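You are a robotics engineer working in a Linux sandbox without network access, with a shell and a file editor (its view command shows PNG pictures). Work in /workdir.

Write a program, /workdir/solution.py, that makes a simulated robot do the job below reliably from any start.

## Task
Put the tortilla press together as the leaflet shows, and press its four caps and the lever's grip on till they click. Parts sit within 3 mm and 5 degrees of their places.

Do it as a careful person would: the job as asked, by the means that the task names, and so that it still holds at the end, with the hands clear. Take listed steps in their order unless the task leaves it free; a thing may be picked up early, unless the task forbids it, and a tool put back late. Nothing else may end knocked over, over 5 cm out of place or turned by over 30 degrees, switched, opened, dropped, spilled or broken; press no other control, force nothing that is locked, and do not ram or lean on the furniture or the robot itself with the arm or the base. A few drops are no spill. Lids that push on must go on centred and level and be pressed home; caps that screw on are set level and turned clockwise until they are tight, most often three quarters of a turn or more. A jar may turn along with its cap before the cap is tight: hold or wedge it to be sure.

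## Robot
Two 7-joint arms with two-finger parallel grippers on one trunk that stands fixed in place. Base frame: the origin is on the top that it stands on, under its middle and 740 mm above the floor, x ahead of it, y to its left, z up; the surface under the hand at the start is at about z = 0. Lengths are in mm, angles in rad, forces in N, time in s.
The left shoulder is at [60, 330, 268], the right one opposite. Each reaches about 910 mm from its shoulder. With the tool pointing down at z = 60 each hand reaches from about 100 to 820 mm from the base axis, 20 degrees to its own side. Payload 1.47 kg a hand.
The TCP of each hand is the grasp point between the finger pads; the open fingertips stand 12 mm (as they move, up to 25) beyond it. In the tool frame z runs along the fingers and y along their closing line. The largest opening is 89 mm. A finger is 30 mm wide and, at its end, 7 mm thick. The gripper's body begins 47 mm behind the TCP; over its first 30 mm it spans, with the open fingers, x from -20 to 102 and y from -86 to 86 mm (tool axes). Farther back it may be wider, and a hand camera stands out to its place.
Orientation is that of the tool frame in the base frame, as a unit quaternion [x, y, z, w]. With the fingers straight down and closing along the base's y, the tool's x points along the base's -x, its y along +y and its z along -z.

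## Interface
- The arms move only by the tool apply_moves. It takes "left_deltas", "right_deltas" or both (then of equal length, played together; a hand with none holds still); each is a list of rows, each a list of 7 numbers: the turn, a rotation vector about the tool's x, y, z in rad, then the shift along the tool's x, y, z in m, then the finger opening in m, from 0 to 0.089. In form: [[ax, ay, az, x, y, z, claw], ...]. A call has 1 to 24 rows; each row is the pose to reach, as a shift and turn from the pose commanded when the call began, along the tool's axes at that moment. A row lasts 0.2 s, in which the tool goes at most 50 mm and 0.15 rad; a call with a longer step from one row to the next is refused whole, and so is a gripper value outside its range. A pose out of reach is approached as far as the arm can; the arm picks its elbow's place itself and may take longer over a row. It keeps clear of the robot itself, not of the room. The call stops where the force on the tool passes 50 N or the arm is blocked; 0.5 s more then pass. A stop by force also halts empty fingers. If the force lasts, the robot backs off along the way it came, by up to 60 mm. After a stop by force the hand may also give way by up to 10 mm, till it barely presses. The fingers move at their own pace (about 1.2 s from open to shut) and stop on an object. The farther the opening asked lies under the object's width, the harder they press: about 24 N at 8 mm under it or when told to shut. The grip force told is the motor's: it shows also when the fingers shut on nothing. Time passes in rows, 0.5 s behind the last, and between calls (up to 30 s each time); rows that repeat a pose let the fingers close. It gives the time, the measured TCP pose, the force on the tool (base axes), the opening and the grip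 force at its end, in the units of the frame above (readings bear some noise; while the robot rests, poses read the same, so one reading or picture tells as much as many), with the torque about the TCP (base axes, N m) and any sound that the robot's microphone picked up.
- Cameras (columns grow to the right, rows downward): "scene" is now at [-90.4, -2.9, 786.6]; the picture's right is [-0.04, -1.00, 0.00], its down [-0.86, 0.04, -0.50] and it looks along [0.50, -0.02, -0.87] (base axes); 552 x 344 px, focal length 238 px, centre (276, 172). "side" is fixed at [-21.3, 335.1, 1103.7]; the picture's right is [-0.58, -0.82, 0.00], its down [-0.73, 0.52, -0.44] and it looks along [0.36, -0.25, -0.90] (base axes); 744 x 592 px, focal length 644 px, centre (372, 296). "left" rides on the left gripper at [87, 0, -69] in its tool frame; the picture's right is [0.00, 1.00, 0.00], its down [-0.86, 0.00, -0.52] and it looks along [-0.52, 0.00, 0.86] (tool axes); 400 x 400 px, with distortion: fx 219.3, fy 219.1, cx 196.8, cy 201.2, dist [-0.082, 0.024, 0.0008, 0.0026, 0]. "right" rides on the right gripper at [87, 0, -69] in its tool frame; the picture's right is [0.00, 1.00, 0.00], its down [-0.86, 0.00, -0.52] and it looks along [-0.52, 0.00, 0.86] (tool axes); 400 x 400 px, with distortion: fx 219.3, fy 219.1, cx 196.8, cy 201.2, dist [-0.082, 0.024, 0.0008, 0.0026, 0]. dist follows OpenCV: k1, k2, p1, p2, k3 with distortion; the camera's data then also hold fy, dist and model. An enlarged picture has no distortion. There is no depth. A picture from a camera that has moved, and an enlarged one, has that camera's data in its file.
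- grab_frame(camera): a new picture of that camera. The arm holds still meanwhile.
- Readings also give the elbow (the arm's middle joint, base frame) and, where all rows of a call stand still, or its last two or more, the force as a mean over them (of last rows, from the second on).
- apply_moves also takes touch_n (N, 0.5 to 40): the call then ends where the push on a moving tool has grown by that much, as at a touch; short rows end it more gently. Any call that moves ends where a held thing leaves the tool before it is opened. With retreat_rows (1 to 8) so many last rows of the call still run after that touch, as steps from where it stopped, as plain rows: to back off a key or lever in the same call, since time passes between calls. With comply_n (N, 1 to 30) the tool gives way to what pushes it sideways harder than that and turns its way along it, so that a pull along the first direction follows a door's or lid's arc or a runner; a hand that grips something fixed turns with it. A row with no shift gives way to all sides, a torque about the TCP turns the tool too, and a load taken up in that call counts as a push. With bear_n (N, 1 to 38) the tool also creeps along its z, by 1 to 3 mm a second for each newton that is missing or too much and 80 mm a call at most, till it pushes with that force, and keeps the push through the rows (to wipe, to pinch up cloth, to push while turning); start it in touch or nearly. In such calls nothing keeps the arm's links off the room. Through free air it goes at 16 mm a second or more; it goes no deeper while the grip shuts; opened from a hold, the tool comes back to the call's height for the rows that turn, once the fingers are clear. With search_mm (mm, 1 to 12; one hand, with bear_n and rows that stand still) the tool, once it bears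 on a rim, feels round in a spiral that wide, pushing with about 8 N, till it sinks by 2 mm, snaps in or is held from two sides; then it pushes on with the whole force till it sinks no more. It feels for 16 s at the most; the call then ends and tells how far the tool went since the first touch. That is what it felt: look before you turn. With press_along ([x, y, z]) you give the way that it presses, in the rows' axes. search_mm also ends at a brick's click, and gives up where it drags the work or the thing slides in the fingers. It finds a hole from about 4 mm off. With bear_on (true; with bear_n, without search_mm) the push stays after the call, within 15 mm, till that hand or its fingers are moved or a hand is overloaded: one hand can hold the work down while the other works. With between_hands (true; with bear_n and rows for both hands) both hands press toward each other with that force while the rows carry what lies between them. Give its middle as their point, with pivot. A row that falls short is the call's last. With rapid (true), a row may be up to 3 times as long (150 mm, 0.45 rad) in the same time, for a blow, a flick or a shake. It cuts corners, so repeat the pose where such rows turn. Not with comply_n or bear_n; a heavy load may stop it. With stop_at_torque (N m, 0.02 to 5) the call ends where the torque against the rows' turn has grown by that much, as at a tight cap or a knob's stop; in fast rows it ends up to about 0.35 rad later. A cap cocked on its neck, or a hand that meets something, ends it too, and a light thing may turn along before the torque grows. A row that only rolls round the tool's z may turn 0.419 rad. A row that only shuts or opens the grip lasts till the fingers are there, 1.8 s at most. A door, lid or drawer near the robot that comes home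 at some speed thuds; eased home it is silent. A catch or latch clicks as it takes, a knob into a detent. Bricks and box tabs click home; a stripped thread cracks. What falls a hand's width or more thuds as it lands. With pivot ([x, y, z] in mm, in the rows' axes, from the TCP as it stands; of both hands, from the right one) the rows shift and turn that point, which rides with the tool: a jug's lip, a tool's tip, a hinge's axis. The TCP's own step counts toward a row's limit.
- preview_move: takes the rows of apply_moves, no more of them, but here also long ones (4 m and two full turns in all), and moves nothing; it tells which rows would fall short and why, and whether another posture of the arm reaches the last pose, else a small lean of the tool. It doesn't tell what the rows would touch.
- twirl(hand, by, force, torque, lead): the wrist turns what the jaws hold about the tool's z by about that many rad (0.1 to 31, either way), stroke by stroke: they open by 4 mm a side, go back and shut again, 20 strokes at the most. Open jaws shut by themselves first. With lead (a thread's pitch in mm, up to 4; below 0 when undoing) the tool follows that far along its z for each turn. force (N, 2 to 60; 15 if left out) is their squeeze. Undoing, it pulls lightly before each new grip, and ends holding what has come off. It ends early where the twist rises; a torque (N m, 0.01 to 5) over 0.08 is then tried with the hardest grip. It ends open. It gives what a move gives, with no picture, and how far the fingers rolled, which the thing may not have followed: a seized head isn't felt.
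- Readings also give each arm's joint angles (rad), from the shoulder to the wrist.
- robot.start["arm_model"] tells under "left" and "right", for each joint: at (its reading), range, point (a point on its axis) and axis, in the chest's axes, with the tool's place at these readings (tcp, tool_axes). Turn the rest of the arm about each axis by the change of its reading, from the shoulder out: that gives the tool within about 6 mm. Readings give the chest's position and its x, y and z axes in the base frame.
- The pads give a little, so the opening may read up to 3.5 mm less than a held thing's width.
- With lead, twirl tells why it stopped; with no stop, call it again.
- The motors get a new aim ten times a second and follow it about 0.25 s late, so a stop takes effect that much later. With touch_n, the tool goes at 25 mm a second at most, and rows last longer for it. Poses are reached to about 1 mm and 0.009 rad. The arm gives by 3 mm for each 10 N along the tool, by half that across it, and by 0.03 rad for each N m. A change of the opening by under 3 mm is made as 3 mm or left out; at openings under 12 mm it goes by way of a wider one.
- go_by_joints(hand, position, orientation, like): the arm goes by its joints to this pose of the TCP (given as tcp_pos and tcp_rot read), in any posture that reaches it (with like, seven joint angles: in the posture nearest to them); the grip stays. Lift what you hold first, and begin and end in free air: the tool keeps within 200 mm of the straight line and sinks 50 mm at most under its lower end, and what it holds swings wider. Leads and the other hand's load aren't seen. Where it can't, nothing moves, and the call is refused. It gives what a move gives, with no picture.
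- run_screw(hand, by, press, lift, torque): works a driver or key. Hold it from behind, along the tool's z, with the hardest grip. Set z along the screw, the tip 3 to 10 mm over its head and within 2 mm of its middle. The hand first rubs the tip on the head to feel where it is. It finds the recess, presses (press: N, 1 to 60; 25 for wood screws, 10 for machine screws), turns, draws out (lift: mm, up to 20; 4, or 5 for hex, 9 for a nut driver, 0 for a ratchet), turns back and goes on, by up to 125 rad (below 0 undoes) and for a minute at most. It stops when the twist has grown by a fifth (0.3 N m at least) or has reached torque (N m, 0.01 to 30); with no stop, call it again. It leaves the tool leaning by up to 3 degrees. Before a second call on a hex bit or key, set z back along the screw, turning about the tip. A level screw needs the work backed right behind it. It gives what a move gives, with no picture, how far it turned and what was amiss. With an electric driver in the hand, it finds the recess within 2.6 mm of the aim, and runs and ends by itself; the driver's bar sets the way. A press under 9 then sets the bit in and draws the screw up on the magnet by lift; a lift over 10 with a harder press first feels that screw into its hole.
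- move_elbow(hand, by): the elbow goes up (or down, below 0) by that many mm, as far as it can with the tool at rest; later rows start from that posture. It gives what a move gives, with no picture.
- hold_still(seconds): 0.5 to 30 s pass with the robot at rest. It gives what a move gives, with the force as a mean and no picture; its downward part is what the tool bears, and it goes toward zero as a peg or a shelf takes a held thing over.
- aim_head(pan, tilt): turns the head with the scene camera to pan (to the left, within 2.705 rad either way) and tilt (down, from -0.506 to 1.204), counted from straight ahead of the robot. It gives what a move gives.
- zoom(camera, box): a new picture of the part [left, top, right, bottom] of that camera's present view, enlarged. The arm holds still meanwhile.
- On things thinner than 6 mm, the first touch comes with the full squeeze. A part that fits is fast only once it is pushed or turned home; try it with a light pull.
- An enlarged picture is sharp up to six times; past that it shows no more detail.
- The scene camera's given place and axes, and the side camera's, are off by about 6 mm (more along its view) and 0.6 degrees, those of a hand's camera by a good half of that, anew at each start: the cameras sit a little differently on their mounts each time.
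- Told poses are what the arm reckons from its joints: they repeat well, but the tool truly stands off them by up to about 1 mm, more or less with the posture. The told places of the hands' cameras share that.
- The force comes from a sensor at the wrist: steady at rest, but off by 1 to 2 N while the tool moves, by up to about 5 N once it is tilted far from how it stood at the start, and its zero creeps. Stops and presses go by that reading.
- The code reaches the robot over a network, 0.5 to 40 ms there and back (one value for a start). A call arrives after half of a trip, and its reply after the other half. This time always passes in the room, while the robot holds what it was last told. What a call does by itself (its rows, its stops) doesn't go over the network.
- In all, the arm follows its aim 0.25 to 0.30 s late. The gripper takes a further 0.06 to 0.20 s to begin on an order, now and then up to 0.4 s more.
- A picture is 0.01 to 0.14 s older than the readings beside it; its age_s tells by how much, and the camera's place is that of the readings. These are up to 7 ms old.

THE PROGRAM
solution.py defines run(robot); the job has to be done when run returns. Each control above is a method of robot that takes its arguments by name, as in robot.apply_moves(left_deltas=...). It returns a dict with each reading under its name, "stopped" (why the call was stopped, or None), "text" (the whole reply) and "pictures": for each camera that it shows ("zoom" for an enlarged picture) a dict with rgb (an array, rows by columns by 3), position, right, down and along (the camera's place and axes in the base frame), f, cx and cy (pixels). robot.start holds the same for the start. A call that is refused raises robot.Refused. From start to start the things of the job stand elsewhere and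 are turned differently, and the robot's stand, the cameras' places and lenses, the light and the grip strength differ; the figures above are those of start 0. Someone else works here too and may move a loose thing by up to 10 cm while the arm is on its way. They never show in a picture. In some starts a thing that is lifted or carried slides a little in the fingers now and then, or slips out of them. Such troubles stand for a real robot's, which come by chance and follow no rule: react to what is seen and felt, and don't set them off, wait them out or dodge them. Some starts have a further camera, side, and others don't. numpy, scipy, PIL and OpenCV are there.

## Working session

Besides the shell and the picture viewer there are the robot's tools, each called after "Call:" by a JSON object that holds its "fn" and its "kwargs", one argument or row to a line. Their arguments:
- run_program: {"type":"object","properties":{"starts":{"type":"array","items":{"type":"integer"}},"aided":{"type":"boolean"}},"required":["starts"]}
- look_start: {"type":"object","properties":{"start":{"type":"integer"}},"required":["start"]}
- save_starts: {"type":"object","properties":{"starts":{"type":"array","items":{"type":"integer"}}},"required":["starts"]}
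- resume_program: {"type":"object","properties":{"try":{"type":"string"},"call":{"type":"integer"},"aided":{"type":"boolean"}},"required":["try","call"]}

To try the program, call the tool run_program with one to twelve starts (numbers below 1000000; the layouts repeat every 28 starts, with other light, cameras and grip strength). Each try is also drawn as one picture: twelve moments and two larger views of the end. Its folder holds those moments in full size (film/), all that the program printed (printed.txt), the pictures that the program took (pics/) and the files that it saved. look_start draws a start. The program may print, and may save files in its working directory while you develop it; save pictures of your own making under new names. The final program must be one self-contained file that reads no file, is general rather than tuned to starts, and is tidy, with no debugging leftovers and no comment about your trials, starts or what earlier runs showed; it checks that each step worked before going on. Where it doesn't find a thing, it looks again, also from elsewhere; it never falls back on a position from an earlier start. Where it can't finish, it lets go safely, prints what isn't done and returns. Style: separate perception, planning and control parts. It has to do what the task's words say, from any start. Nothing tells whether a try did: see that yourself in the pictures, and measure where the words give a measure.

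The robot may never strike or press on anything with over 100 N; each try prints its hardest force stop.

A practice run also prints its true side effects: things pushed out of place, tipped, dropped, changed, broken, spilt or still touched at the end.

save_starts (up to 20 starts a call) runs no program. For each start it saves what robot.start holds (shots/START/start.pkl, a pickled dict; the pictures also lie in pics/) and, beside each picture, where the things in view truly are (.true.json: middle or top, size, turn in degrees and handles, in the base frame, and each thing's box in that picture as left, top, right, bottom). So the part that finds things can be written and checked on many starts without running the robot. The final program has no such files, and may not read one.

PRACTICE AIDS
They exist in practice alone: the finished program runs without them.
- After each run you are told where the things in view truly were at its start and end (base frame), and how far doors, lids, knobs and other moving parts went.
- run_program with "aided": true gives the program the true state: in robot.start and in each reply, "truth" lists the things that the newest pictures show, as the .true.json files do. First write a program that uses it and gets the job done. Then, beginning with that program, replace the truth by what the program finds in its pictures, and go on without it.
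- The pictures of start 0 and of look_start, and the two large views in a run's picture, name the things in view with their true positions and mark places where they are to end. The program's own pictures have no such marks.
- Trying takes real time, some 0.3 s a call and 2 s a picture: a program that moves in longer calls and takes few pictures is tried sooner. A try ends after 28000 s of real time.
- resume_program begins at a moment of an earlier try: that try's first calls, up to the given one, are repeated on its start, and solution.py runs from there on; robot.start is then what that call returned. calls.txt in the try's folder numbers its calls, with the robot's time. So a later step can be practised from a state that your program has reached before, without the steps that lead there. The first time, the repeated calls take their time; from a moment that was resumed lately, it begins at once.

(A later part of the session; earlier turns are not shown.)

```bash
cd /workdir; for n in "thickness" "wear" "lever grip"; do grep "$n" dev/tab.txt; done; grep -v -E "thickness|wear|lever|press|leaflet|post cap|^---" dev/tab.txt; grep "post cap" dev/tab.txt | awk '{print $3,$4,$5,$6,$7,$8}' | paste - - - - | cut -c1-200
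```

```text
   thickness pin  [188.0, -326.0, 14.0] [16.0, 16.0, 27.0] -86.0 0 [0.0, 27.0] 
   thickness pin  [161.0, 25.0, 14.0] [16.0, 16.0, 27.0] 64.0 0 [0.0, 27.0] 
   thickness pin  [82.0, -83.0, 8.0] [16.0, 16.0, 27.0] -70.0 90 [-2.0, 17.0] 
   thickness pin  [156.0, -212.0, 14.0] [16.0, 16.0, 27.0] -73.0 0 [0.0, 27.0] 
   thickness pin  [157.0, -296.0, 14.0] [16.0, 16.0, 27.0] -161.0 0 [0.0, 27.0] 
   thickness pin  [157.0, -212.0, 14.0] [16.0, 16.0, 27.0] -71.0 0 [0.0, 27.0] 
   thickness pin  [180.0, -314.0, 15.0] [16.0, 16.0, 27.0] 168.0 155 [-1.0, 31.0] 
   thickness pin  [147.0, -57.0, 14.0] [16.0, 16.0, 27.0] 123.0 0 [0.0, 27.0] 
   thickness pin  [172.0, -75.0, 14.0] [16.0, 16.0, 27.0] -132.0 0 [0.0, 27.0] 
   thickness pin  [257.0, -348.0, 14.0] [16.0, 16.0, 27.0] -36.0 0 [0.0, 27.0] 
   thickness pin  [162.0, -188.0, 14.0] [16.0, 16.0, 27.0] -123.0 0 [0.0, 27.0] 
   thickness pin  [175.0, -208.0, 26.0] [16.0, 16.0, 27.0] 76.0 0 [12.0, 39.0] 
   thickness pin  [204.0, -220.0, 8.0] [16.0, 16.0, 27.0] -40.0 90 [-2.0, 17.0] 
   thickness pin  [249.0, -291.0, 14.0] [16.0, 16.0, 27.0] -113.0 0 [0.0, 27.0] 
   thickness pin  [298.0, -227.0, 14.0] [16.0, 16.0, 27.0] -78.0 0 [0.0, 27.0] 
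   thickness pin  [216.0, -176.0, 26.0] [16.0, 16.0, 27.0] -122.0 0 [12.0, 39.0] 
   thickness pin  [145.0, -226.0, 14.0] [16.0, 16.0, 27.0] 135.0 0 [0.0, 27.0] 
   thickness pin  [96.0, -39.0, 14.0] [16.0, 16.0, 27.0] -129.0 180 [0.0, 27.0] 
   thickness pin  [175.0, -302.0, 14.0] [16.0, 16.0, 27.0] 105.0 0 [0.0, 27.0] 
   thickness pin  [214.0, -352.0, 14.0] [16.0, 16.0, 27.0] 25.0 0 [0.0, 27.0] 
   thickness pin  [215.0, 50.0, 26.0] [16.0, 16.0, 27.0] 75.0 0 [12.0, 39.0] 
   thickness pin  [144.0, -253.0, 14.0] [16.0, 16.0, 27.0] 70.0 0 [0.0, 27.0] 
   thickness pin  [113.0, -140.0, 14.0] [16.0, 16.0, 27.0] -89.0 0 [0.0, 27.0] 
   thickness pin  [135.0, -155.0, 14.0] [16.0, 16.0, 27.0] 88.0 0 [0.0, 27.0] 
   thickness pin  [211.0, -224.0, 26.0] [16.0, 16.0, 27.0] 98.0 0 [12.0, 39.0] 
   thickness pin  [283.0, -366.0, 14.0] [16.0, 16.0, 27.0] 45.0 0 [0.0, 27.0] 
   thickness pin  [178.0, -173.0, 14.0] [16.0, 16.0, 27.0] 75.0 0 [0.0, 27.0] 
   thickness pin  [159.0, -74.0, 14.0] [16.0, 16.0, 27.0] -80.0 0 [0.0, 27.0] 
   wear block     [311.0, -346.0, 11.0] [80.0, 22.0, 22.0] -164.0 0 [0.0, 22.0] 
   wear block     [333.0, -257.0, 11.0] [80.0, 22.0, 22.0] -24.0 0 [0.0, 22.0] 
   wear block     [349.0, -310.0, 11.0] [80.0, 22.0, 22.0] 177.0 0 [0.0, 22.0] 
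   wear block     [342.0, -283.0, 11.0] [80.0, 22.0, 22.0] -81.0 0 [0.0, 22.0] 
   wear block     [337.0, -427.0, 19.0] [80.0, 22.0, 22.0] -95.0 12 [0.0, 39.0] 
   wear block     [364.0, -465.0, 11.0] [80.0, 22.0, 22.0] 14.0 0 [0.0, 22.0] 
   wear block     [332.0, -338.0, 23.0] [80.0, 22.0, 22.0] 0.0 0 [12.0, 34.0] 
   wear block     [466.0, -362.0, 11.0] [80.0, 22.0, 22.0] 58.0 0 [0.0, 22.0] 
   wear block     [398.0, -326.0, 11.0] [80.0, 22.0, 22.0] 100.0 0 [0.0, 22.0] 
   wear block     [444.0, -361.0, 19.0] [80.0, 22.0, 22.0] -104.0 12 [0.0, 38.0] 
   wear block     [504.0, 43.0, 23.0] [80.0, 22.0, 22.0] 58.0 0 [12.0, 34.0] 
   wear block     [276.0, -357.0, 23.0] [80.0, 22.0, 22.0] 1.0 0 [12.0, 34.0] 
   wear block     [323.0, -241.0, 11.0] [80.0, 22.0, 22.0] -166.0 0 [0.0, 22.0] 
   wear block     [332.0, -238.0, 23.0] [80.0, 22.0, 22.0] 0.0 0 [12.0, 34.0] 
   wear block     [475.0, -270.0, 11.0] [80.0, 22.0, 22.0] -69.0 0 [0.0, 22.0] 
   wear block     [424.0, -250.0, 23.0] [80.0, 22.0, 22.0] 173.0 0 [12.0, 34.0] 
   wear block     [540.0, -108.0, 11.0] [80.0, 22.0, 22.0] -81.0 90 [0.0, 22.0] 
   wear block     [451.0, 70.0, 23.0] [80.0, 22.0, 22.0] -82.0 0 [12.0, 34.0] 
   wear block     [431.0, -417.0, 11.0] [80.0, 22.0, 22.0] 72.0 0 [0.0, 22.0] 
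   wear block     [410.0, -372.0, 11.0] [80.0, 22.0, 22.0] 62.0 0 [0.0, 22.0] 
   wear block     [356.0, -248.0, 11.0] [80.0, 22.0, 22.0] -36.0 0 [0.0, 22.0] 
   wear block     [337.0, -305.0, 19.0] [80.0, 22.0, 22.0] 104.0 12 [0.0, 39.0] 
   wear block     [287.0, -243.0, 11.0] [80.0, 22.0, 22.0] 175.0 90 [0.0, 22.0] 
   wear block     [335.0, -287.0, 11.0] [80.0, 22.0, 22.0] 9.0 90 [0.0, 22.0] 
   wear block     [493.0, -364.0, 11.0] [80.0, 22.0, 22.0] 63.0 0 [0.0, 22.0] 
   wear block     [486.0, -371.0, 11.0] [80.0, 22.0, 22.0] 37.0 0 [0.0, 22.0] 
   wear block     [480.0, -355.0, 11.0] [80.0, 22.0, 22.0] -169.0 0 [0.0, 22.0] 
   wear block     [346.0, -378.0, 11.0] [80.0, 22.0, 22.0] 75.0 0 [0.0, 22.0] 
   lever grip     [385.0, -386.0, 18.0] [32.0, 32.0, 36.0] -17.0 0 [0.0, 36.0] 
   lever grip     [499.0, 116.0, 30.0] [32.0, 32.0, 36.0] -179.0 0 [12.0, 48.0] 
   lever grip     [405.0, -248.0, 30.0] [32.0, 32.0, 36.0] -5.0 0 [12.0, 48.0] 
   lever grip     [361.0, -195.0, 30.0] [32.0, 32.0, 36.0] 87.0 0 [12.0, 48.0] 
   lever grip     [511.0, -95.0, 30.0] [32.0, 32.0, 36.0] 130.0 0 [12.0, 48.0] 
   lever grip     [315.0, -399.0, 30.0] [32.0, 32.0, 36.0] 131.0 0 [12.0, 48.0] 
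   lever grip     [536.0, -1.0, 16.0] [32.0, 32.0, 36.0] 99.0 90 [-7.0, 38.0] 
   lever grip     [324.0, -325.0, 18.0] [32.0, 32.0, 36.0] -110.0 0 [0.0, 36.0] 
   lever grip     [510.0, -295.0, 18.0] [32.0, 32.0, 36.0] 57.0 0 [0.0, 36.0] 
   lever grip     [544.0, -119.0, 15.0] [32.0, 32.0, 36.0] -92.0 90 [-4.0, 35.0] 
   lever grip     [465.0, -229.0, 18.0] [32.0, 32.0, 36.0] 84.0 0 [0.0, 36.0] 
   lever grip     [322.0, -433.0, 18.0] [32.0, 32.0, 36.0] -174.0 0 [0.0, 36.0] 
   lever grip     [403.0, -248.0, 16.0] [32.0, 32.0, 36.0] -4.0 90 [-7.0, 38.0] 
   lever grip     [402.0, -337.0, 18.0] [32.0, 32.0, 36.0] -85.0 0 [0.0, 36.0] 
   lever grip     [378.0, -248.0, 16.0] [32.0, 32.0, 36.0] 179.0 90 [-6.0, 38.0] 
   lever grip     [498.0, -23.0, 30.0] [32.0, 32.0, 36.0] -140.0 0 [12.0, 48.0] 
   lever grip     [316.0, -387.0, 18.0] [32.0, 32.0, 36.0] -105.0 0 [0.0, 36.0] 
   lever grip     [293.0, -250.0, 18.0] [32.0, 32.0, 36.0] 27.0 0 [0.0, 36.0] 
   lever grip     [541.0, -173.0, 16.0] [32.0, 32.0, 36.0] 89.0 90 [-7.0, 38.0] 
   lever grip     [490.0, -341.0, 16.0] [32.0, 32.0, 36.0] -176.0 90 [-2.0, 34.0] 
   lever grip     [427.0, -258.0, 15.0] [32.0, 32.0, 36.0] 14.0 90 [-4.0, 35.0] 
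   lever grip     [396.0, -372.0, 18.0] [32.0, 32.0, 36.0] -54.0 0 [0.0, 36.0] 
   lever grip     [375.0, -229.0, 18.0] [32.0, 32.0, 36.0] 2.0 0 [0.0, 36.0] 
   lever grip     [448.0, -309.0, 18.0] [32.0, 32.0, 36.0] 176.0 0 [0.0, 36.0] 
   lever grip     [392.0, -373.0, 18.0] [32.0, 32.0, 36.0] -100.0 0 [0.0, 36.0] 
   lever grip     [399.0, -368.0, 18.0] [32.0, 32.0, 36.0] -20.0 0 [0.0, 36.0] 
   lever grip     [366.0, -347.0, 18.0] [32.0, 32.0, 36.0] -76.0 0 [0.0, 36.0] 
   lever grip     [458.0, -307.0, 30.0] [32.0, 32.0, 36.0] -73.0 0 [12.0, 48.0] 
[171.0, -214.0, 7.0] [31.0, 31.0, 14.0]	[202.0, -149.0, 19.0] [31.0, 31.0, 14.0]	[173.0, -62.0, 7.0] [31.0, 31.0, 14.0]	[169.0, 59.0, 7.0] [31.0, 31.0, 14.0]
[226.0, -42.0, 19.0] [31.0, 31.0, 14.0]	[175.0, 75.0, 7.0] [31.0, 31.0, 14.0]	[237.0, 284.0, 19.0] [31.0, 31.0, 14.0]	[145.0, 181.0, 7.0] [31.0, 31.0, 14.0]
[90.0, -105.0, 7.0] [31.0, 31.0, 14.0]	[98.0, 38.0, 7.0] [31.0, 31.0, 14.0]	[195.0, 40.0, 19.0] [31.0, 31.0, 14.0]	[254.0, -269.0, 14.0] [31.0, 31.0, 14.0]
[144.0, 82.0, 7.0] [31.0, 31.0, 14.0]	[231.0, 214.0, 19.0] [31.0, 31.0, 14.0]	[248.0, 275.0, 19.0] [31.0, 31.0, 14.0]	[204.0, -267.0, 7.0] [31.0, 31.0, 14.0]
[168.0, -345.0, 7.0] [31.0, 31.0, 14.0]	[158.0, -258.0, 7.0] [31.0, 31.0, 14.0]	[152.0, -99.0, 7.0] [31.0, 31.0, 14.0]	[213.0, 47.0, 19.0] [31.0, 31.0, 14.0]
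[148.0, -116.0, 7.0] [31.0, 31.0, 14.0]	[239.0, 123.0, 19.0] [31.0, 31.0, 14.0]	[206.0, -195.0, 19.0] [31.0, 31.0, 14.0]	[166.0, -15.0, 7.0] [31.0, 31.0, 14.0]
[155.0, -135.0, 7.0] [31.0, 31.0, 14.0]	[162.0, -30.0, 7.0] [31.0, 31.0, 14.0]	[132.0, -235.0, 7.0] [31.0, 31.0, 14.0]	[157.0, 98.0, 7.0] [31.0, 31.0, 14.0]
[184.0, 55.0, 15.0] [31.0, 31.0, 14.0]	[194.0, 148.0, 19.0] [31.0, 31.0, 14.0]	[195.0, -90.0, 19.0] [31.0, 31.0, 14.0]	[130.0, 16.0, 7.0] [31.0, 31.0, 14.0]
[208.0, 203.0, 19.0] [31.0, 31.0, 14.0]	[253.0, 120.0, 19.0] [31.0, 31.0, 14.0]	[182.0, 52.0, 14.0] [31.0, 31.0, 14.0]	[176.0, -199.0, 13.0] [31.0, 31.0, 14.0]
[210.0, -15.0, 19.0] [31.0, 31.0, 14.0]	[139.0, -4.0, 7.0] [31.0, 31.0, 14.0]	[133.0, -62.0, 7.0] [31.0, 31.0, 14.0]	[239.0, -79.0, 19.0] [31.0, 31.0, 14.0]
[176.0, 120.0, 7.0] [31.0, 31.0, 14.0]	[147.0, 63.0, 7.0] [31.0, 31.0, 14.0]	[165.0, -35.0, 7.0] [31.0, 31.0, 14.0]	[230.0, -43.0, 19.0] [31.0, 31.0, 14.0]
[141.0, 24.0, 19.0] [31.0, 31.0, 14.0]	[174.0, 153.0, 19.0] [31.0, 31.0, 14.0]	[126.0, -79.0, 15.0] [31.0, 31.0, 14.0]	[124.0, 73.0, 15.0] [31.0, 31.0, 14.0]
[147.0, -134.0, 7.0] [31.0, 31.0, 14.0]	[202.0, 165.0, 19.0] [31.0, 31.0, 14.0]	[154.0, -13.0, 7.0] [31.0, 31.0, 14.0]	[171.0, 230.0, 7.0] [31.0, 31.0, 14.0]
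[243.0, 170.0, 19.0] [31.0, 31.0, 14.0]	[220.0, 32.0, 19.0] [31.0, 31.0, 14.0]	[211.0, 235.0, 19.0] [31.0, 31.0, 14.0]	[178.0, -202.0, 13.0] [31.0, 31.0, 14.0]
[206.0, 99.0, 19.0] [31.0, 31.0, 14.0]	[218.0, 278.0, 19.0] [31.0, 31.0, 14.0]	[137.0, -215.0, 7.0] [31.0, 31.0, 14.0]	[181.0, -145.0, 14.0] [31.0, 31.0, 14.0]
[147.0, 52.0, 7.0] [31.0, 31.0, 14.0]	[145.0, -96.0, 7.0] [31.0, 31.0, 14.0]	[168.0, -182.0, 7.0] [31.0, 31.0, 14.0]	[133.0, -254.0, 7.0] [31.0, 31.0, 14.0]
[211.0, 29.0, 19.0] [31.0, 31.0, 14.0]	[179.0, -61.0, 14.0] [31.0, 31.0, 14.0]	[251.0, -123.0, 19.0] [31.0, 31.0, 14.0]	[236.0, 209.0, 19.0] [31.0, 31.0, 14.0]
[97.0, 55.0, 7.0] [31.0, 31.0, 14.0]	[178.0, 327.0, 19.0] [31.0, 31.0, 14.0]	[128.0, -180.0, 13.0] [31.0, 31.0, 14.0]	[166.0, 51.0, 19.0] [31.0, 31.0, 14.0]
[242.0, 119.0, 19.0] [31.0, 31.0, 14.0]	[207.0, 12.0, 19.0] [31.0, 31.0, 14.0]	[172.0, -157.0, 7.0] [31.0, 31.0, 14.0]	[163.0, -246.0, 7.0] [31.0, 31.0, 14.0]
[157.0, -35.0, 7.0] [31.0, 31.0, 14.0]	[174.0, -100.0, 7.0] [31.0, 31.0, 14.0]	[150.0, 155.0, 7.0] [31.0, 31.0, 14.0]	[141.0, 102.0, 7.0] [31.0, 31.0, 14.0]
[245.0, 284.0, 19.0] [31.0, 31.0, 14.0]	[133.0, -102.0, 7.0] [31.0, 31.0, 14.0]	[257.0, 15.0, 19.0] [31.0, 31.0, 14.0]	[184.0, -241.0, 7.0] [31.0, 31.0, 14.0]
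[143.0, 81.0, 7.0] [31.0, 31.0, 14.0]	[224.0, -90.0, 19.0] [31.0, 31.0, 14.0]	[212.0, 182.0, 19.0] [31.0, 31.0, 14.0]	[177.0, -139.0, 14.0] [31.0, 31.0, 14.0]
[123.0, -31.0, 7.0] [31.0, 31.0, 14.0]	[198.0, 289.0, 19.0] [31.0, 31.0, 14.0]	[112.0, -94.0, 7.0] [31.0, 31.0, 14.0]	[111.0, 108.0, 7.0] [31.0, 31.0, 14.0]
[171.0, 88.0, 7.0] [31.0, 31.0, 14.0]	[208.0, 33.0, 19.0] [31.0, 31.0, 14.0]	[218.0, -283.0, 7.0] [31.0, 31.0, 14.0]	[148.0, -76.0, 7.0] [31.0, 31.0, 14.0]
[135.0, 1.0, 7.0] [31.0, 31.0, 14.0]	[279.0, -44.0, 19.0] [31.0, 31.0, 14.0]	[163.0, 92.0, 7.0] [31.0, 31.0, 14.0]	[151.0, -242.0, 7.0] [31.0, 31.0, 14.0]
[153.0, 101.0, 7.0] [31.0, 31.0, 14.0]	[157.0, -242.0, 7.0] [31.0, 31.0, 14.0]	[132.0, 7.0, 7.0] [31.0, 31.0, 14.0]	[227.0, -375.0, 7.0] [31.0, 31.0, 14.0]
[139.0, 110.0, 7.0] [31.0, 31.0, 14.0]	[142.0, -217.0, 7.0] [31.0, 31.0, 14.0]	[294.0, 116.0, 19.0] [31.0, 31.0, 14.0]	[207.0, -214.0, 19.0] [31.0, 31.0, 14.0]
[150.0, -123.0, 7.0] [31.0, 31.0, 14.0]	[229.0, -97.0, 19.0] [31.0, 31.0, 14.0]	[159.0, 125.0, 7.0] [31.0, 31.0, 14.0]	[183.0, -266.0, 14.0] [31.0, 31.0, 14.0]
```

```bash
cd /workdir; cat > dev/lib0.py <<'E'
import numpy as np, cv2, pickle
from scipy.spatial.transform import Rotation as Rot
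def Rdown(yaw=0.0, pitch=0.0):
    return Rot.from_euler('z',yaw).as_matrix() @ Rot.from_euler('y',pitch).as_matrix() @ np.diag([-1.,1,-1])
class Arm:
    def __init__(s,robot,h):
        s.r=robot; s.h=h; s.last=robot.start; s.p=np.array(robot.start[h+'_tcp_pos']); s.R=Rot.from_quat(robot.start[h+'_tcp_rot']).as_matrix(); s.g=0.089
    def move(s,p,R=None,g=None,step=45,**kw):
        p=np.array(p,float); R=s.R if R is None else R; g=s.g if g is None else g
        while True:
            d=s.R.T@(p-s.p); rv=Rot.from_matrix(s.R.T@R).as_rotvec()
            n=max(1,int(np.ceil(max(np.linalg.norm(d)/step,np.linalg.norm(rv)/0.14))))
            m=min(n,24)
            rows=[list(rv*(i+1)/n)+list(d*(i+1)/n/1000)+[g] for i in range(m)]
            r=s.r.apply_moves(**{s.h+'_deltas':rows},**kw)
            s.p=s.p+s.R@d*m/n; s.R=s.R@Rot.from_rotvec(rv*m/n).as_matrix(); s.g=g; s.last=r
            if r['stopped'] or m==n: break
        print(s.h,'->',np.round(p,1),r[s.h+'_tcp_pos'],r['stopped'],list(r['pictures']))
        return r
def save(name,pic):
    cv2.imwrite(name+'.png',pic['rgb'][:,:,::-1]); pickle.dump(pic,open(name+'.pkl','wb'))
E
cat dev/lib0.py > solution.py; cat >> solution.py <<'E'
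def run(robot):
    L=Arm(robot,'left'); R=Arm(robot,'right')
    r=L.move([330,520,380])
    print(r['text'])
    R.move([330,-520,380])
    r=robot.aim_head(pan=0.5,tilt=0.7)
    print(r['text'], list(r['pictures']))
    r=robot.grab_frame(camera='scene'); p=r['pictures']['scene']; save('sc',p)
    c=np.array([622,382,133])-p['position']
    u=p['cx']+p['f']*c@p['right']/(c@p['along']); v=p['cy']+p['f']*c@p['down']/(c@p['along'])
    r=robot.zoom(camera='scene',box=[int(u-70),int(v-55),int(u+70),int(v+55)]); print(r['text']); print({k:(v.shape if k=='rgb' else v) for k,v in r['pictures']['zoom'].items()}); save('leaf_z',r['pictures']['zoom'])
    L.move([400,382,330],Rdown(np.pi*0.0,-0.45))
    r=robot.grab_frame(camera='left'); save('l0',r['pictures']['left'])
    for i,(a,b) in enumerate([(0,0),(200,0),(0,150),(200,150),(100,50)]):
        r=robot.zoom(camera='left',box=[a,b,a+200,b+200]); print({k:(v.shape if k=='rgb' else v) for k,v in r['pictures']['zoom'].items()}); save(f'lz{i}',r['pictures']['zoom'])
E
```

```text
(no output)
```

Call:
{"fn": "run_program", "kwargs": {
  "starts": [1],
  "aided": true
}}

```text
start 1: the program ran to its end; ended at 10 s after 12 calls; force stops 0; side effects: none; picture: runs/004_start1/film.png
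truly, at the start (base frame, mm): press base middle [372.0, 79.0, 61.0], turned -90.0 degrees; thickness pin middle [161.0, 25.0, 14.0], turned 64.0 degrees; press leaf middle [383.0, 318.0, 31.0], turned 0.0 degrees; wear block middle [333.0, -257.0, 11.0], turned -24.0 degrees; press lever middle [369.0, -120.0, 36.0], turned 0.0 degrees; post cap middle [226.0, -42.0, 19.0], turned 65.0 degrees; post cap middle [175.0, 75.0, 7.0], turned 120.0 degrees; post cap middle [237.0, 284.0, 19.0], turned -142.0 degrees; post cap middle [145.0, 181.0, 7.0], turned -169.0 degrees; lever grip middle [499.0, 116.0, 30.0], turned -179.0 degrees; press board middle [352.0, 92.0, 14.0], turned -90.0 degrees; leaflet middle [622.0, 382.0, 133.0], turned -90.0 degrees
truly, at the end (base frame, mm): press base middle [372.0, 79.0, 61.0], turned -90.0 degrees; thickness pin middle [161.0, 25.0, 14.0], turned 64.0 degrees; press leaf middle [383.0, 318.0, 31.0], turned 0.0 degrees; wear block middle [333.0, -257.0, 11.0], turned -24.0 degrees; press lever middle [369.0, -120.0, 36.0], turned 0.0 degrees; post cap middle [226.0, -42.0, 19.0], turned 65.0 degrees; post cap middle [175.0, 75.0, 7.0], turned 120.0 degrees; post cap middle [237.0, 284.0, 19.0], turned -142.0 degrees; post cap middle [145.0, 181.0, 7.0], turned -169.0 degrees; lever grip middle [499.0, 116.0, 30.0], turned -179.0 degrees; leaflet middle [622.0, 382.0, 133.0], turned -90.0 degrees; press board middle [352.0, 92.0, 14.0], turned -90.0 degrees
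ked (forearm on something outside); the commanded pose is now the measured one []
t: 7.1
left_tcp_pos: [330.5, 519.6, 380.3]
left_tcp_rot: [-0.002, 1.0, 0.003, 0.0]
left_force: [-0.1, 0.2, -0.1]
left_ft_torque: [-0.03, -0.01, 0.0]
left_grip_width: 88.9
left_grasp_force: 0.0
left_joint angles: [1.138, -1.196, -0.744, 1.962, -0.815, 2.091, -2.806]
left_elbow: [-16.0, 579.1, 411.9]
right_tcp_pos: [346.1, -391.7, 362.4]
right_tcp_rot: [0.001, 1.0, 0.001, -0.002]
right_force: [-0.1, -0.3, -0.1]
right_ft_torque: [0.05, 0.0, 0.01]
right_grip_width: 88.9
right_grasp_force: 0.0
right_joint angles: [0.532, -0.728, -0.471, 2.187, -0.305, 1.627, -2.988]
right_elbow: [-66.0, -432.0, 518.0]
chest position: [-0.0, -0.1, 268.1]
chest axes: [[1.0, 0.0, 0.0], [0.0, 1.0, 0.0], [0.0, 0.0, 1.0]]
head pan, tilt: [0.501, 0.7]
hardest press of base, trunk or arm so far: 34 N
stops so far: 1 []
3.13 times; it has an f, cx and cy of its own
{'position': array([-81.5,  42.9, 814.5]), 'right': array([ 0.4798, -0.8774,  0.    ]), 'down': array([-0.5648, -0.3089, -0.7652]), 'along': array([ 0.6714,  0.3671, -0.6438]), 'f': 859.3, 'cx': 244.7, 'cy': 156.4, 'age_s': 0.049, 'rgb': (344, 552, 3)}
left -> [400. 382. 330.] [400.2, 382.6, 330.8] None []
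{'position': array([291.7, 382.2, 356.5]), 'right': array([ 0.0043,  1.    , -0.0013]), 'down': array([ 0.549 , -0.0012,  0.8358]), 'along': array([ 0.8358, -0.0043, -0.549 ]), 'f': 403.8, 'cx': 394.0, 'cy': 401.8, 'age_s': 0.041, 'rgb': (400, 400, 3)}
{'position': array([291.7, 382.2, 356.5]), 'right': array([ 0.0042,  1.    , -0.0014]), 'down': array([ 0.549 , -0.0012,  0.8358]), 'along': array([ 0.8358, -0.0042, -0.549 ]), 'f': 409.0, 'cx': -4.3, 'cy': 402.2, 'age_s': 0.048, 'rgb': (400, 400, 3)}
{'position': array([291.7, 382.2, 356.6]), 'right': array([ 0.0042,  1.    , -0.0014]), 'down': array([ 0.5489, -0.0011,  0.8358]), 'along': array([ 0.8358, -0.0042, -0.5489]), 'f': 405.6, 'cx': 394.0, 'cy': 102.3, 'age_s': 0.031, 'rgb': (400, 400, 3)}
{'position': array([291.7, 382.2, 356.6]), 'right': array([ 0.0042,  1.    , -0.0014]), 'down': array([ 0.5489, -0.0011,  0.8359]), 'along': array([ 0.8358, -0.0042, -0.5489]), 'f': 412.0, 'cx': -5.7, 'cy': 102.0, 'age_s': 0.038, 'rgb': (400, 400, 3)}
{'position': array([291.7, 382.2, 356.6]), 'right': array([ 0.0041,  1.    , -0.0014]), 'down': array([ 0.5489, -0.0011,  0.8359]), 'along': array([ 0.8359, -0.0042, -0.5489]), 'f': 417.0, 'cx': 194.7, 'cy': 304.3, 'age_s': 0.045, 'rgb': (400, 400, 3)}
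```

```bash
cd /workdir; ls -R runs/004_start1; cat runs/004_start1/calls.txt; head -c 2500 runs/004_start1/printed.txt
```

```text
runs/004_start1:
calls.txt
film
film.png
l0.pkl
l0.png
leaf_z.pkl
leaf_z.png
lz0.pkl
lz0.png
lz1.pkl
lz1.png
lz2.pkl
lz2.png
lz3.pkl
lz3.png
lz4.pkl
lz4.png
pics
printed.txt
sc.pkl
sc.png
solution.py

runs/004_start1/film:
00_0s.png
01_0s.png
02_6s.png
03_6s.png
04_6s.png
05_6s.png
06_7s.png
07_7s.png
08_7s.png
09_7s.png
10_10s.png
11_10s.png

runs/004_start1/pics:
000_left.json
000_left.png
000_right.json
000_right.png
000_scene.json
000_scene.png
000_side.json
000_side.png
005_scene.json
005_scene.png
006_zoom.json
006_zoom.png
008_left.json
008_left.png
009_zoom.json
009_zoom.png
010_zoom.json
010_zoom.png
011_zoom.json
011_zoom.png
012_zoom.json
012_zoom.png
013_zoom.json
013_zoom.png
1 2.6 s apply_moves
2 5.8 s apply_moves
3 7.1 s aim_head
4 7.1 s grab_frame
5 7.2 s zoom
6 9.4 s apply_moves
7 9.4 s grab_frame
8 9.5 s zoom
9 9.5 s zoom
10 9.6 s zoom
11 9.6 s zoom
12 9.6 s zoom
left -> [330. 520. 380.] [330.0, 519.7, 379.2] None []
t: 2.6
left_tcp_pos: [330.0, 519.7, 379.2]
left_tcp_rot: [-0.002, 1.0, 0.003, -0.001]
left_force: [0.1, 0.1, -0.1]
left_ft_torque: [-0.01, 0.01, 0.0]
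left_grip_width: 88.9
left_grasp_force: 0.1
left_joint angles: [1.138, -1.197, -0.744, 1.963, -0.815, 2.089, -2.805]
left_elbow: [-16.0, 580.1, 411.0]
right_tcp_pos: [385.8, -67.8, 322.2]
right_tcp_rot: [0.001, 1.0, 0.0, 0.0]
right_force: [-0.2, 0.1, 0.0]
right_ft_torque: [-0.01, -0.03, 0.0]
right_grip_width: 88.9
right_grasp_force: 0.1
right_joint angles: [0.648, -0.209, 0.026, 1.991, 0.005, 1.358, -2.468]
right_elbow: [52.0, -335.0, 565.9]
left joints allow a turn about the tool's z of: [0.698, -6.283]
chest position: [-0.0, -0.1, 268.1]
chest axes: [[1.0, 0.0, 0.0], [0.0, 1.0, 0.0], [0.0, 0.0, 1.0]]
head pan, tilt: [0.14, 1.073]
right -> [ 330. -520.  380.] [346.2, -391.8, 362.2] stopped in row 10 (right hand): the arm was blocked (forearm on something outside); the commanded pose is now the measured one []
t: 7.1
left_tcp_pos: [330.5, 519.6, 380.3]
left_tcp_rot: [-0.002, 1.0, 0.003, 0.0]
left_force: [-0.1, 0.2, -0.1]
left_ft_torque: [-0.03, -0.01, 0.0]
left_grip_width: 88.9
left_grasp_force: 0.0
left_joint angles: [1.138, -1.196, -0.744, 1.962, -0.815, 2.091, -2.806]
left_elbow: [-16.0, 579.1, 411.9]
right_tcp_pos: [346.1, -391.7, 362.4]
right_tcp_rot: [0.001, 1.0, 0.001, -0.002]
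right_force: [-0.1, -0.3, -0.1]
right_ft_torque: [0.05, 0.0, 0.01]
right_grip_width: 88.9
right_grasp_force: 0.0
right_joint angles: [0.532, -0.728, -0.471, 2.187, -0.305, 1.627, -2.988]
right_elbow: [-66.0, -432.0, 518.0]
chest position: [-0.0, -0.1, 268.1]
chest axes: [[1.0, 0.0, 0.0], [0.0, 1.0, 0.0], [0.0, 0.0, 1.0]]
head pan, tilt: [0.501, 0.7]
hardest press of base, trunk or arm so far: 34 N
stops so far: 1 []
3.13 times; it has an f, cx and cy of its own
{'position': array([-81.5,  42.9, 814.5]), 'right': array([ 0.4798, -0.8774,  0.    ]), 'down': array([-0.5648, -0.3089, -0.7652]), 'along': array([ 0.6714,  0.3671, -0.6438]), 'f': 859.3, 'cx': 244.7, 'cy': 156.4, 'age_s': 0.049, 'rgb': (344, 552, 3)}
left -> [400. 382. 330.] [400.2, 382.6, 330.8] None []
{'position': array([291.7, 382.2, 356.5]), 'right': array([ 0.0043,  1.    , -0.0013]), 'down': array([ 0.549 , -0.0012,  0.8358]), 'along': array([ 0.8358, -0.0043, -0.549 ]), 'f': 403.8, 'cx': 394.0, 'cy': 401.8, 'age_s': 0.041, 'rgb': (400, 400, 3)}
{'position': array([291.7, 382.2, 356.5]), 'right': array([ 0.004
```

View /workdir/runs/004_start1/film.png

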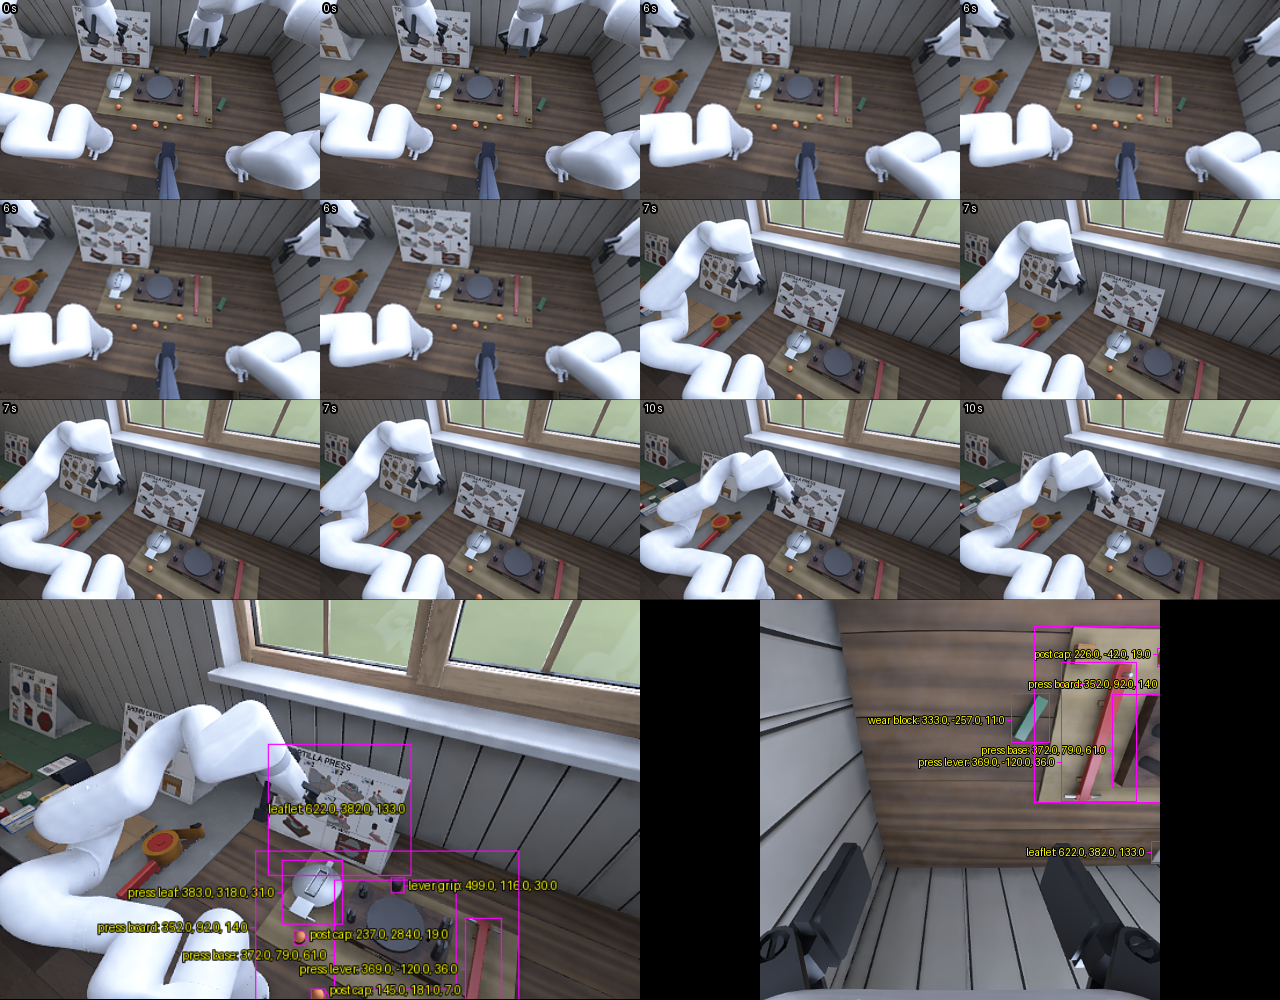

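```bash
cd /workdir/runs/004_start1; python3 -c "
import cv2,numpy as np
ims=[cv2.rotate(cv2.imread(f'{n}.png'),cv2.ROTATE_180) for n in ['l0','lz0','lz1','lz2','lz3','lz4']]
cv2.imwrite('/workdir/dev/v.png',np.vstack([np.hstack(ims[:3]),np.hstack(ims[3:])]))
cv2.imwrite('/workdir/dev/v2.png',cv2.resize(cv2.imread('leaf_z.png'),None,fx=2.5,fy=2.5,interpolation=cv2.INTER_CUBIC))
"
```

```text
(no output)
```

View /workdir/dev/v.png

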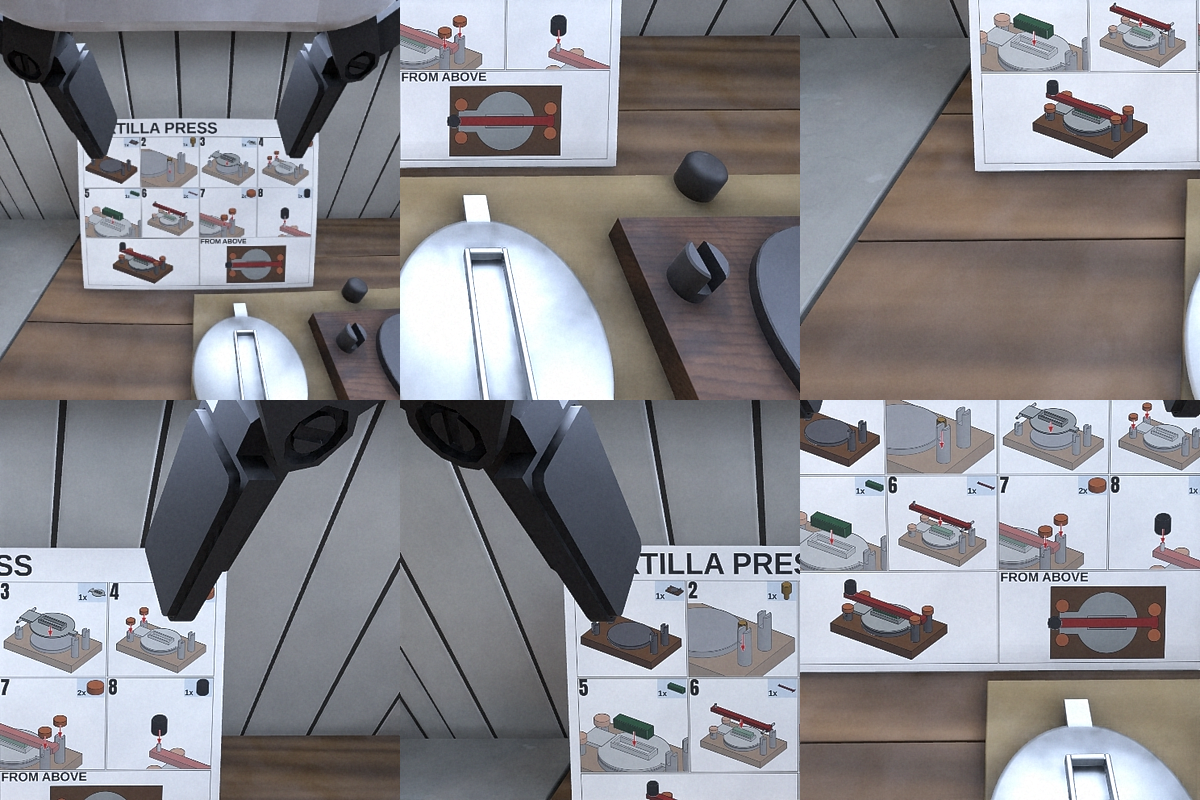

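```bash
cd /workdir; cat dev/lib0.py > solution.py; cat >> solution.py <<'E'
def proj(p,X):
    c=np.array(X,float)-p['position']; z=c@p['along']; x=c@p['right']/z; y=c@p['down']/z
    k=p.get('dist',np.zeros(5)); r2=x*x+y*y; d=1+k[0]*r2+k[1]*r2*r2
    return p['cx']+p['f']*x*d, p['cy']+p['f']*y*d
def zoomat(robot,cam,X,half,name):
    p=robot.grab_frame(camera=cam)['pictures'][cam]
    u,v=proj(p,X); u=int(np.clip(u,half,400-half)); v=int(np.clip(v,half,400-half))
    r=robot.zoom(camera=cam,box=[u-half,v-half,u+half,v+half]); save(name,r['pictures']['zoom'])
def run(robot):
    L=Arm(robot,'left'); R=Arm(robot,'right')
    R.move([330,-250,330])
    L.move([370,382,330],Rdown(np.pi*0.0,-0.45))
    r=robot.grab_frame(camera='left'); save('l0',r['pictures']['left'])
    L.move([400,382,330],Rdown(np.pi*0.0,-0.45))
    i=0
    for v in (238,188):
        for u in (287,229,171,113):
            r=robot.zoom(camera='left',box=[u-33,v-33,u+33,v+33]); save(f'p{i}',r['pictures']['zoom']); i+=1
    for u in (258,145):
        r=robot.zoom(camera='left',box=[u-40,137-40,u+40,137+40]); save(f'p{i}',r['pictures']['zoom']); i+=1
    # close-ups
    L.move([420,318,170],Rdown(0,0)); zoomat(robot,'left',[383,318,30],130,'c0'); 
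    L.move([400,318,200],Rdown(0,0.5)); zoomat(robot,'left',[383,318,30],110,'c1'); 
    L.move([380,180,200],Rdown(0,0.5)); zoomat(robot,'left',[372,180,50],70,'c2'); 
    L.move([380,0,220],Rdown(0,0.5)); zoomat(robot,'left',[372,-20,70],70,'c3'); 
    L.move([230,25,120],Rdown(0,0)); zoomat(robot,'left',[161,25,14],40,'c4');  zoomat(robot,'left',[175,75,7],40,'c5')
    L.move([230,25,200],Rdown(0,0))
    L.move([330,330,300],Rdown(0,0))
    R.move([420,-120,170]); zoomat(robot,'right',[470,-120,30],70,'c6'); 
    R.move([300,-120,170]); zoomat(robot,'right',[260,-120,30],70,'c7'); zoomat(robot,'right',[333,-257,11],70,'c8'); zoomat(robot,'right',[220,-188,20],50,'c9')
    R.move([370,-230,150],Rdown(np.pi/2*0.0,0)); zoomat(robot,'right',[370,-120,30],150,'c10');
E
```

```text
(no output)
```

Call:
{"fn": "run_program", "kwargs": {
  "starts": [1],
  "aided": true
}}

```text
start 1: the program ran to its end; ended at 22 s after 46 calls; force stops 0; side effects: none; picture: runs/005_start1/film.png
truly, at the start (base frame, mm): press base middle [372.0, 79.0, 61.0], turned -90.0 degrees; thickness pin middle [161.0, 25.0, 14.0], turned 64.0 degrees; press leaf middle [383.0, 318.0, 31.0], turned 0.0 degrees; wear block middle [333.0, -257.0, 11.0], turned -24.0 degrees; press lever middle [369.0, -120.0, 36.0], turned 0.0 degrees; post cap middle [226.0, -42.0, 19.0], turned 65.0 degrees; post cap middle [175.0, 75.0, 7.0], turned 120.0 degrees; post cap middle [237.0, 284.0, 19.0], turned -142.0 degrees; post cap middle [145.0, 181.0, 7.0], turned -169.0 degrees; lever grip middle [499.0, 116.0, 30.0], turned -179.0 degrees; press board middle [352.0, 92.0, 14.0], turned -90.0 degrees; leaflet middle [622.0, 382.0, 133.0], turned -90.0 degrees
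truly, at the end (base frame, mm): press base middle [372.0, 79.0, 61.0], turned -90.0 degrees; thickness pin middle [161.0, 25.0, 14.0], turned 64.0 degrees; press leaf middle [383.0, 318.0, 31.0], turned 0.0 degrees; wear block middle [333.0, -257.0, 11.0], turned -24.0 degrees; press lever middle [369.0, -120.0, 36.0], turned 0.0 degrees; post cap middle [226.0, -42.0, 19.0], turned 65.0 degrees; post cap middle [175.0, 75.0, 7.0], turned 120.0 degrees; post cap middle [237.0, 284.0, 19.0], turned -142.0 degrees; post cap middle [145.0, 181.0, 7.0], turned -169.0 degrees; lever grip middle [499.0, 116.0, 30.0], turned -179.0 degrees; press board middle [352.0, 92.0, 14.0], turned -90.0 degrees; leaflet middle [622.0, 382.0, 133.0], turned -90.0 degrees
right -> [ 330. -250.  330.] [329.6, -250.7, 329.8] None []
left -> [370. 382. 330.] [370.0, 381.9, 329.7] None []
left -> [400. 382. 330.] [400.3, 382.1, 329.6] None []
left -> [420. 318. 170.] [419.7, 317.9, 170.0] None []
left -> [400. 318. 200.] [399.6, 317.9, 200.3] None []
left -> [380. 180. 200.] [379.6, 179.4, 200.2] None []
left -> [380.   0. 220.] [379.8, -0.1, 219.8] None []
left -> [230.  25. 120.] [230.5, 24.5, 120.8] None []
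left -> [230.  25. 200.] [230.2, 24.6, 200.6] None []
left -> [330. 330. 300.] [329.5, 330.1, 299.2] None []
right -> [ 420. -120.  170.] [419.7, -119.9, 169.7] None []
right -> [ 300. -120.  170.] [299.7, -120.4, 169.6] None []
right -> [ 370. -230.  150.] [369.7, -229.1, 149.6] None []
```

```bash
cd /workdir; cat > dev/mont.py <<'E'
import cv2,numpy as np,sys
def mont(files,out,cols=4,rot=False,scale=1.0,gamma=1.0):
    ims=[]
    for f in files:
        im=cv2.imread(f) if isinstance(f,str) else f
        if im is None: continue
        if rot: im=cv2.rotate(im,cv2.ROTATE_180)
        if gamma!=1: im=(255*(im/255.)**gamma).astype(np.uint8)
        if scale!=1: im=cv2.resize(im,None,fx=scale,fy=scale,interpolation=cv2.INTER_CUBIC if scale>1 else cv2.INTER_AREA)
        ims.append(im)
    h=max(i.shape[0] for i in ims); w=max(i.shape[1] for i in ims)
    rows=(len(ims)+cols-1)//cols
    o=np.zeros((rows*h,cols*w,3),np.uint8)
    for k,im in enumerate(ims):
        o[k//cols*h:k//cols*h+im.shape[0],k%cols*w:k%cols*w+im.shape[1]]=im
    cv2.imwrite(out,o)
if __name__=='__main__':
    import argparse
    a=argparse.ArgumentParser(); a.add_argument('f',nargs='+'); a.add_argument('-o',default='/workdir/dev/v.png'); a.add_argument('-c',type=int,default=4); a.add_argument('-r',action='store_true'); a.add_argument('-s',type=float,default=1); a.add_argument('-g',type=float,default=1)
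    a=a.parse_args(); mont(a.f,a.o,a.c,a.r,a.s,a.g)
E
cd runs/005_start1; python3 ../../dev/mont.py p{0..9}.png -r -c 4; python3 ../../dev/mont.py c{0..10}.png -r -c 4 -g 0.7 -o ../../dev/v2.png
```

```text
(no output)
```

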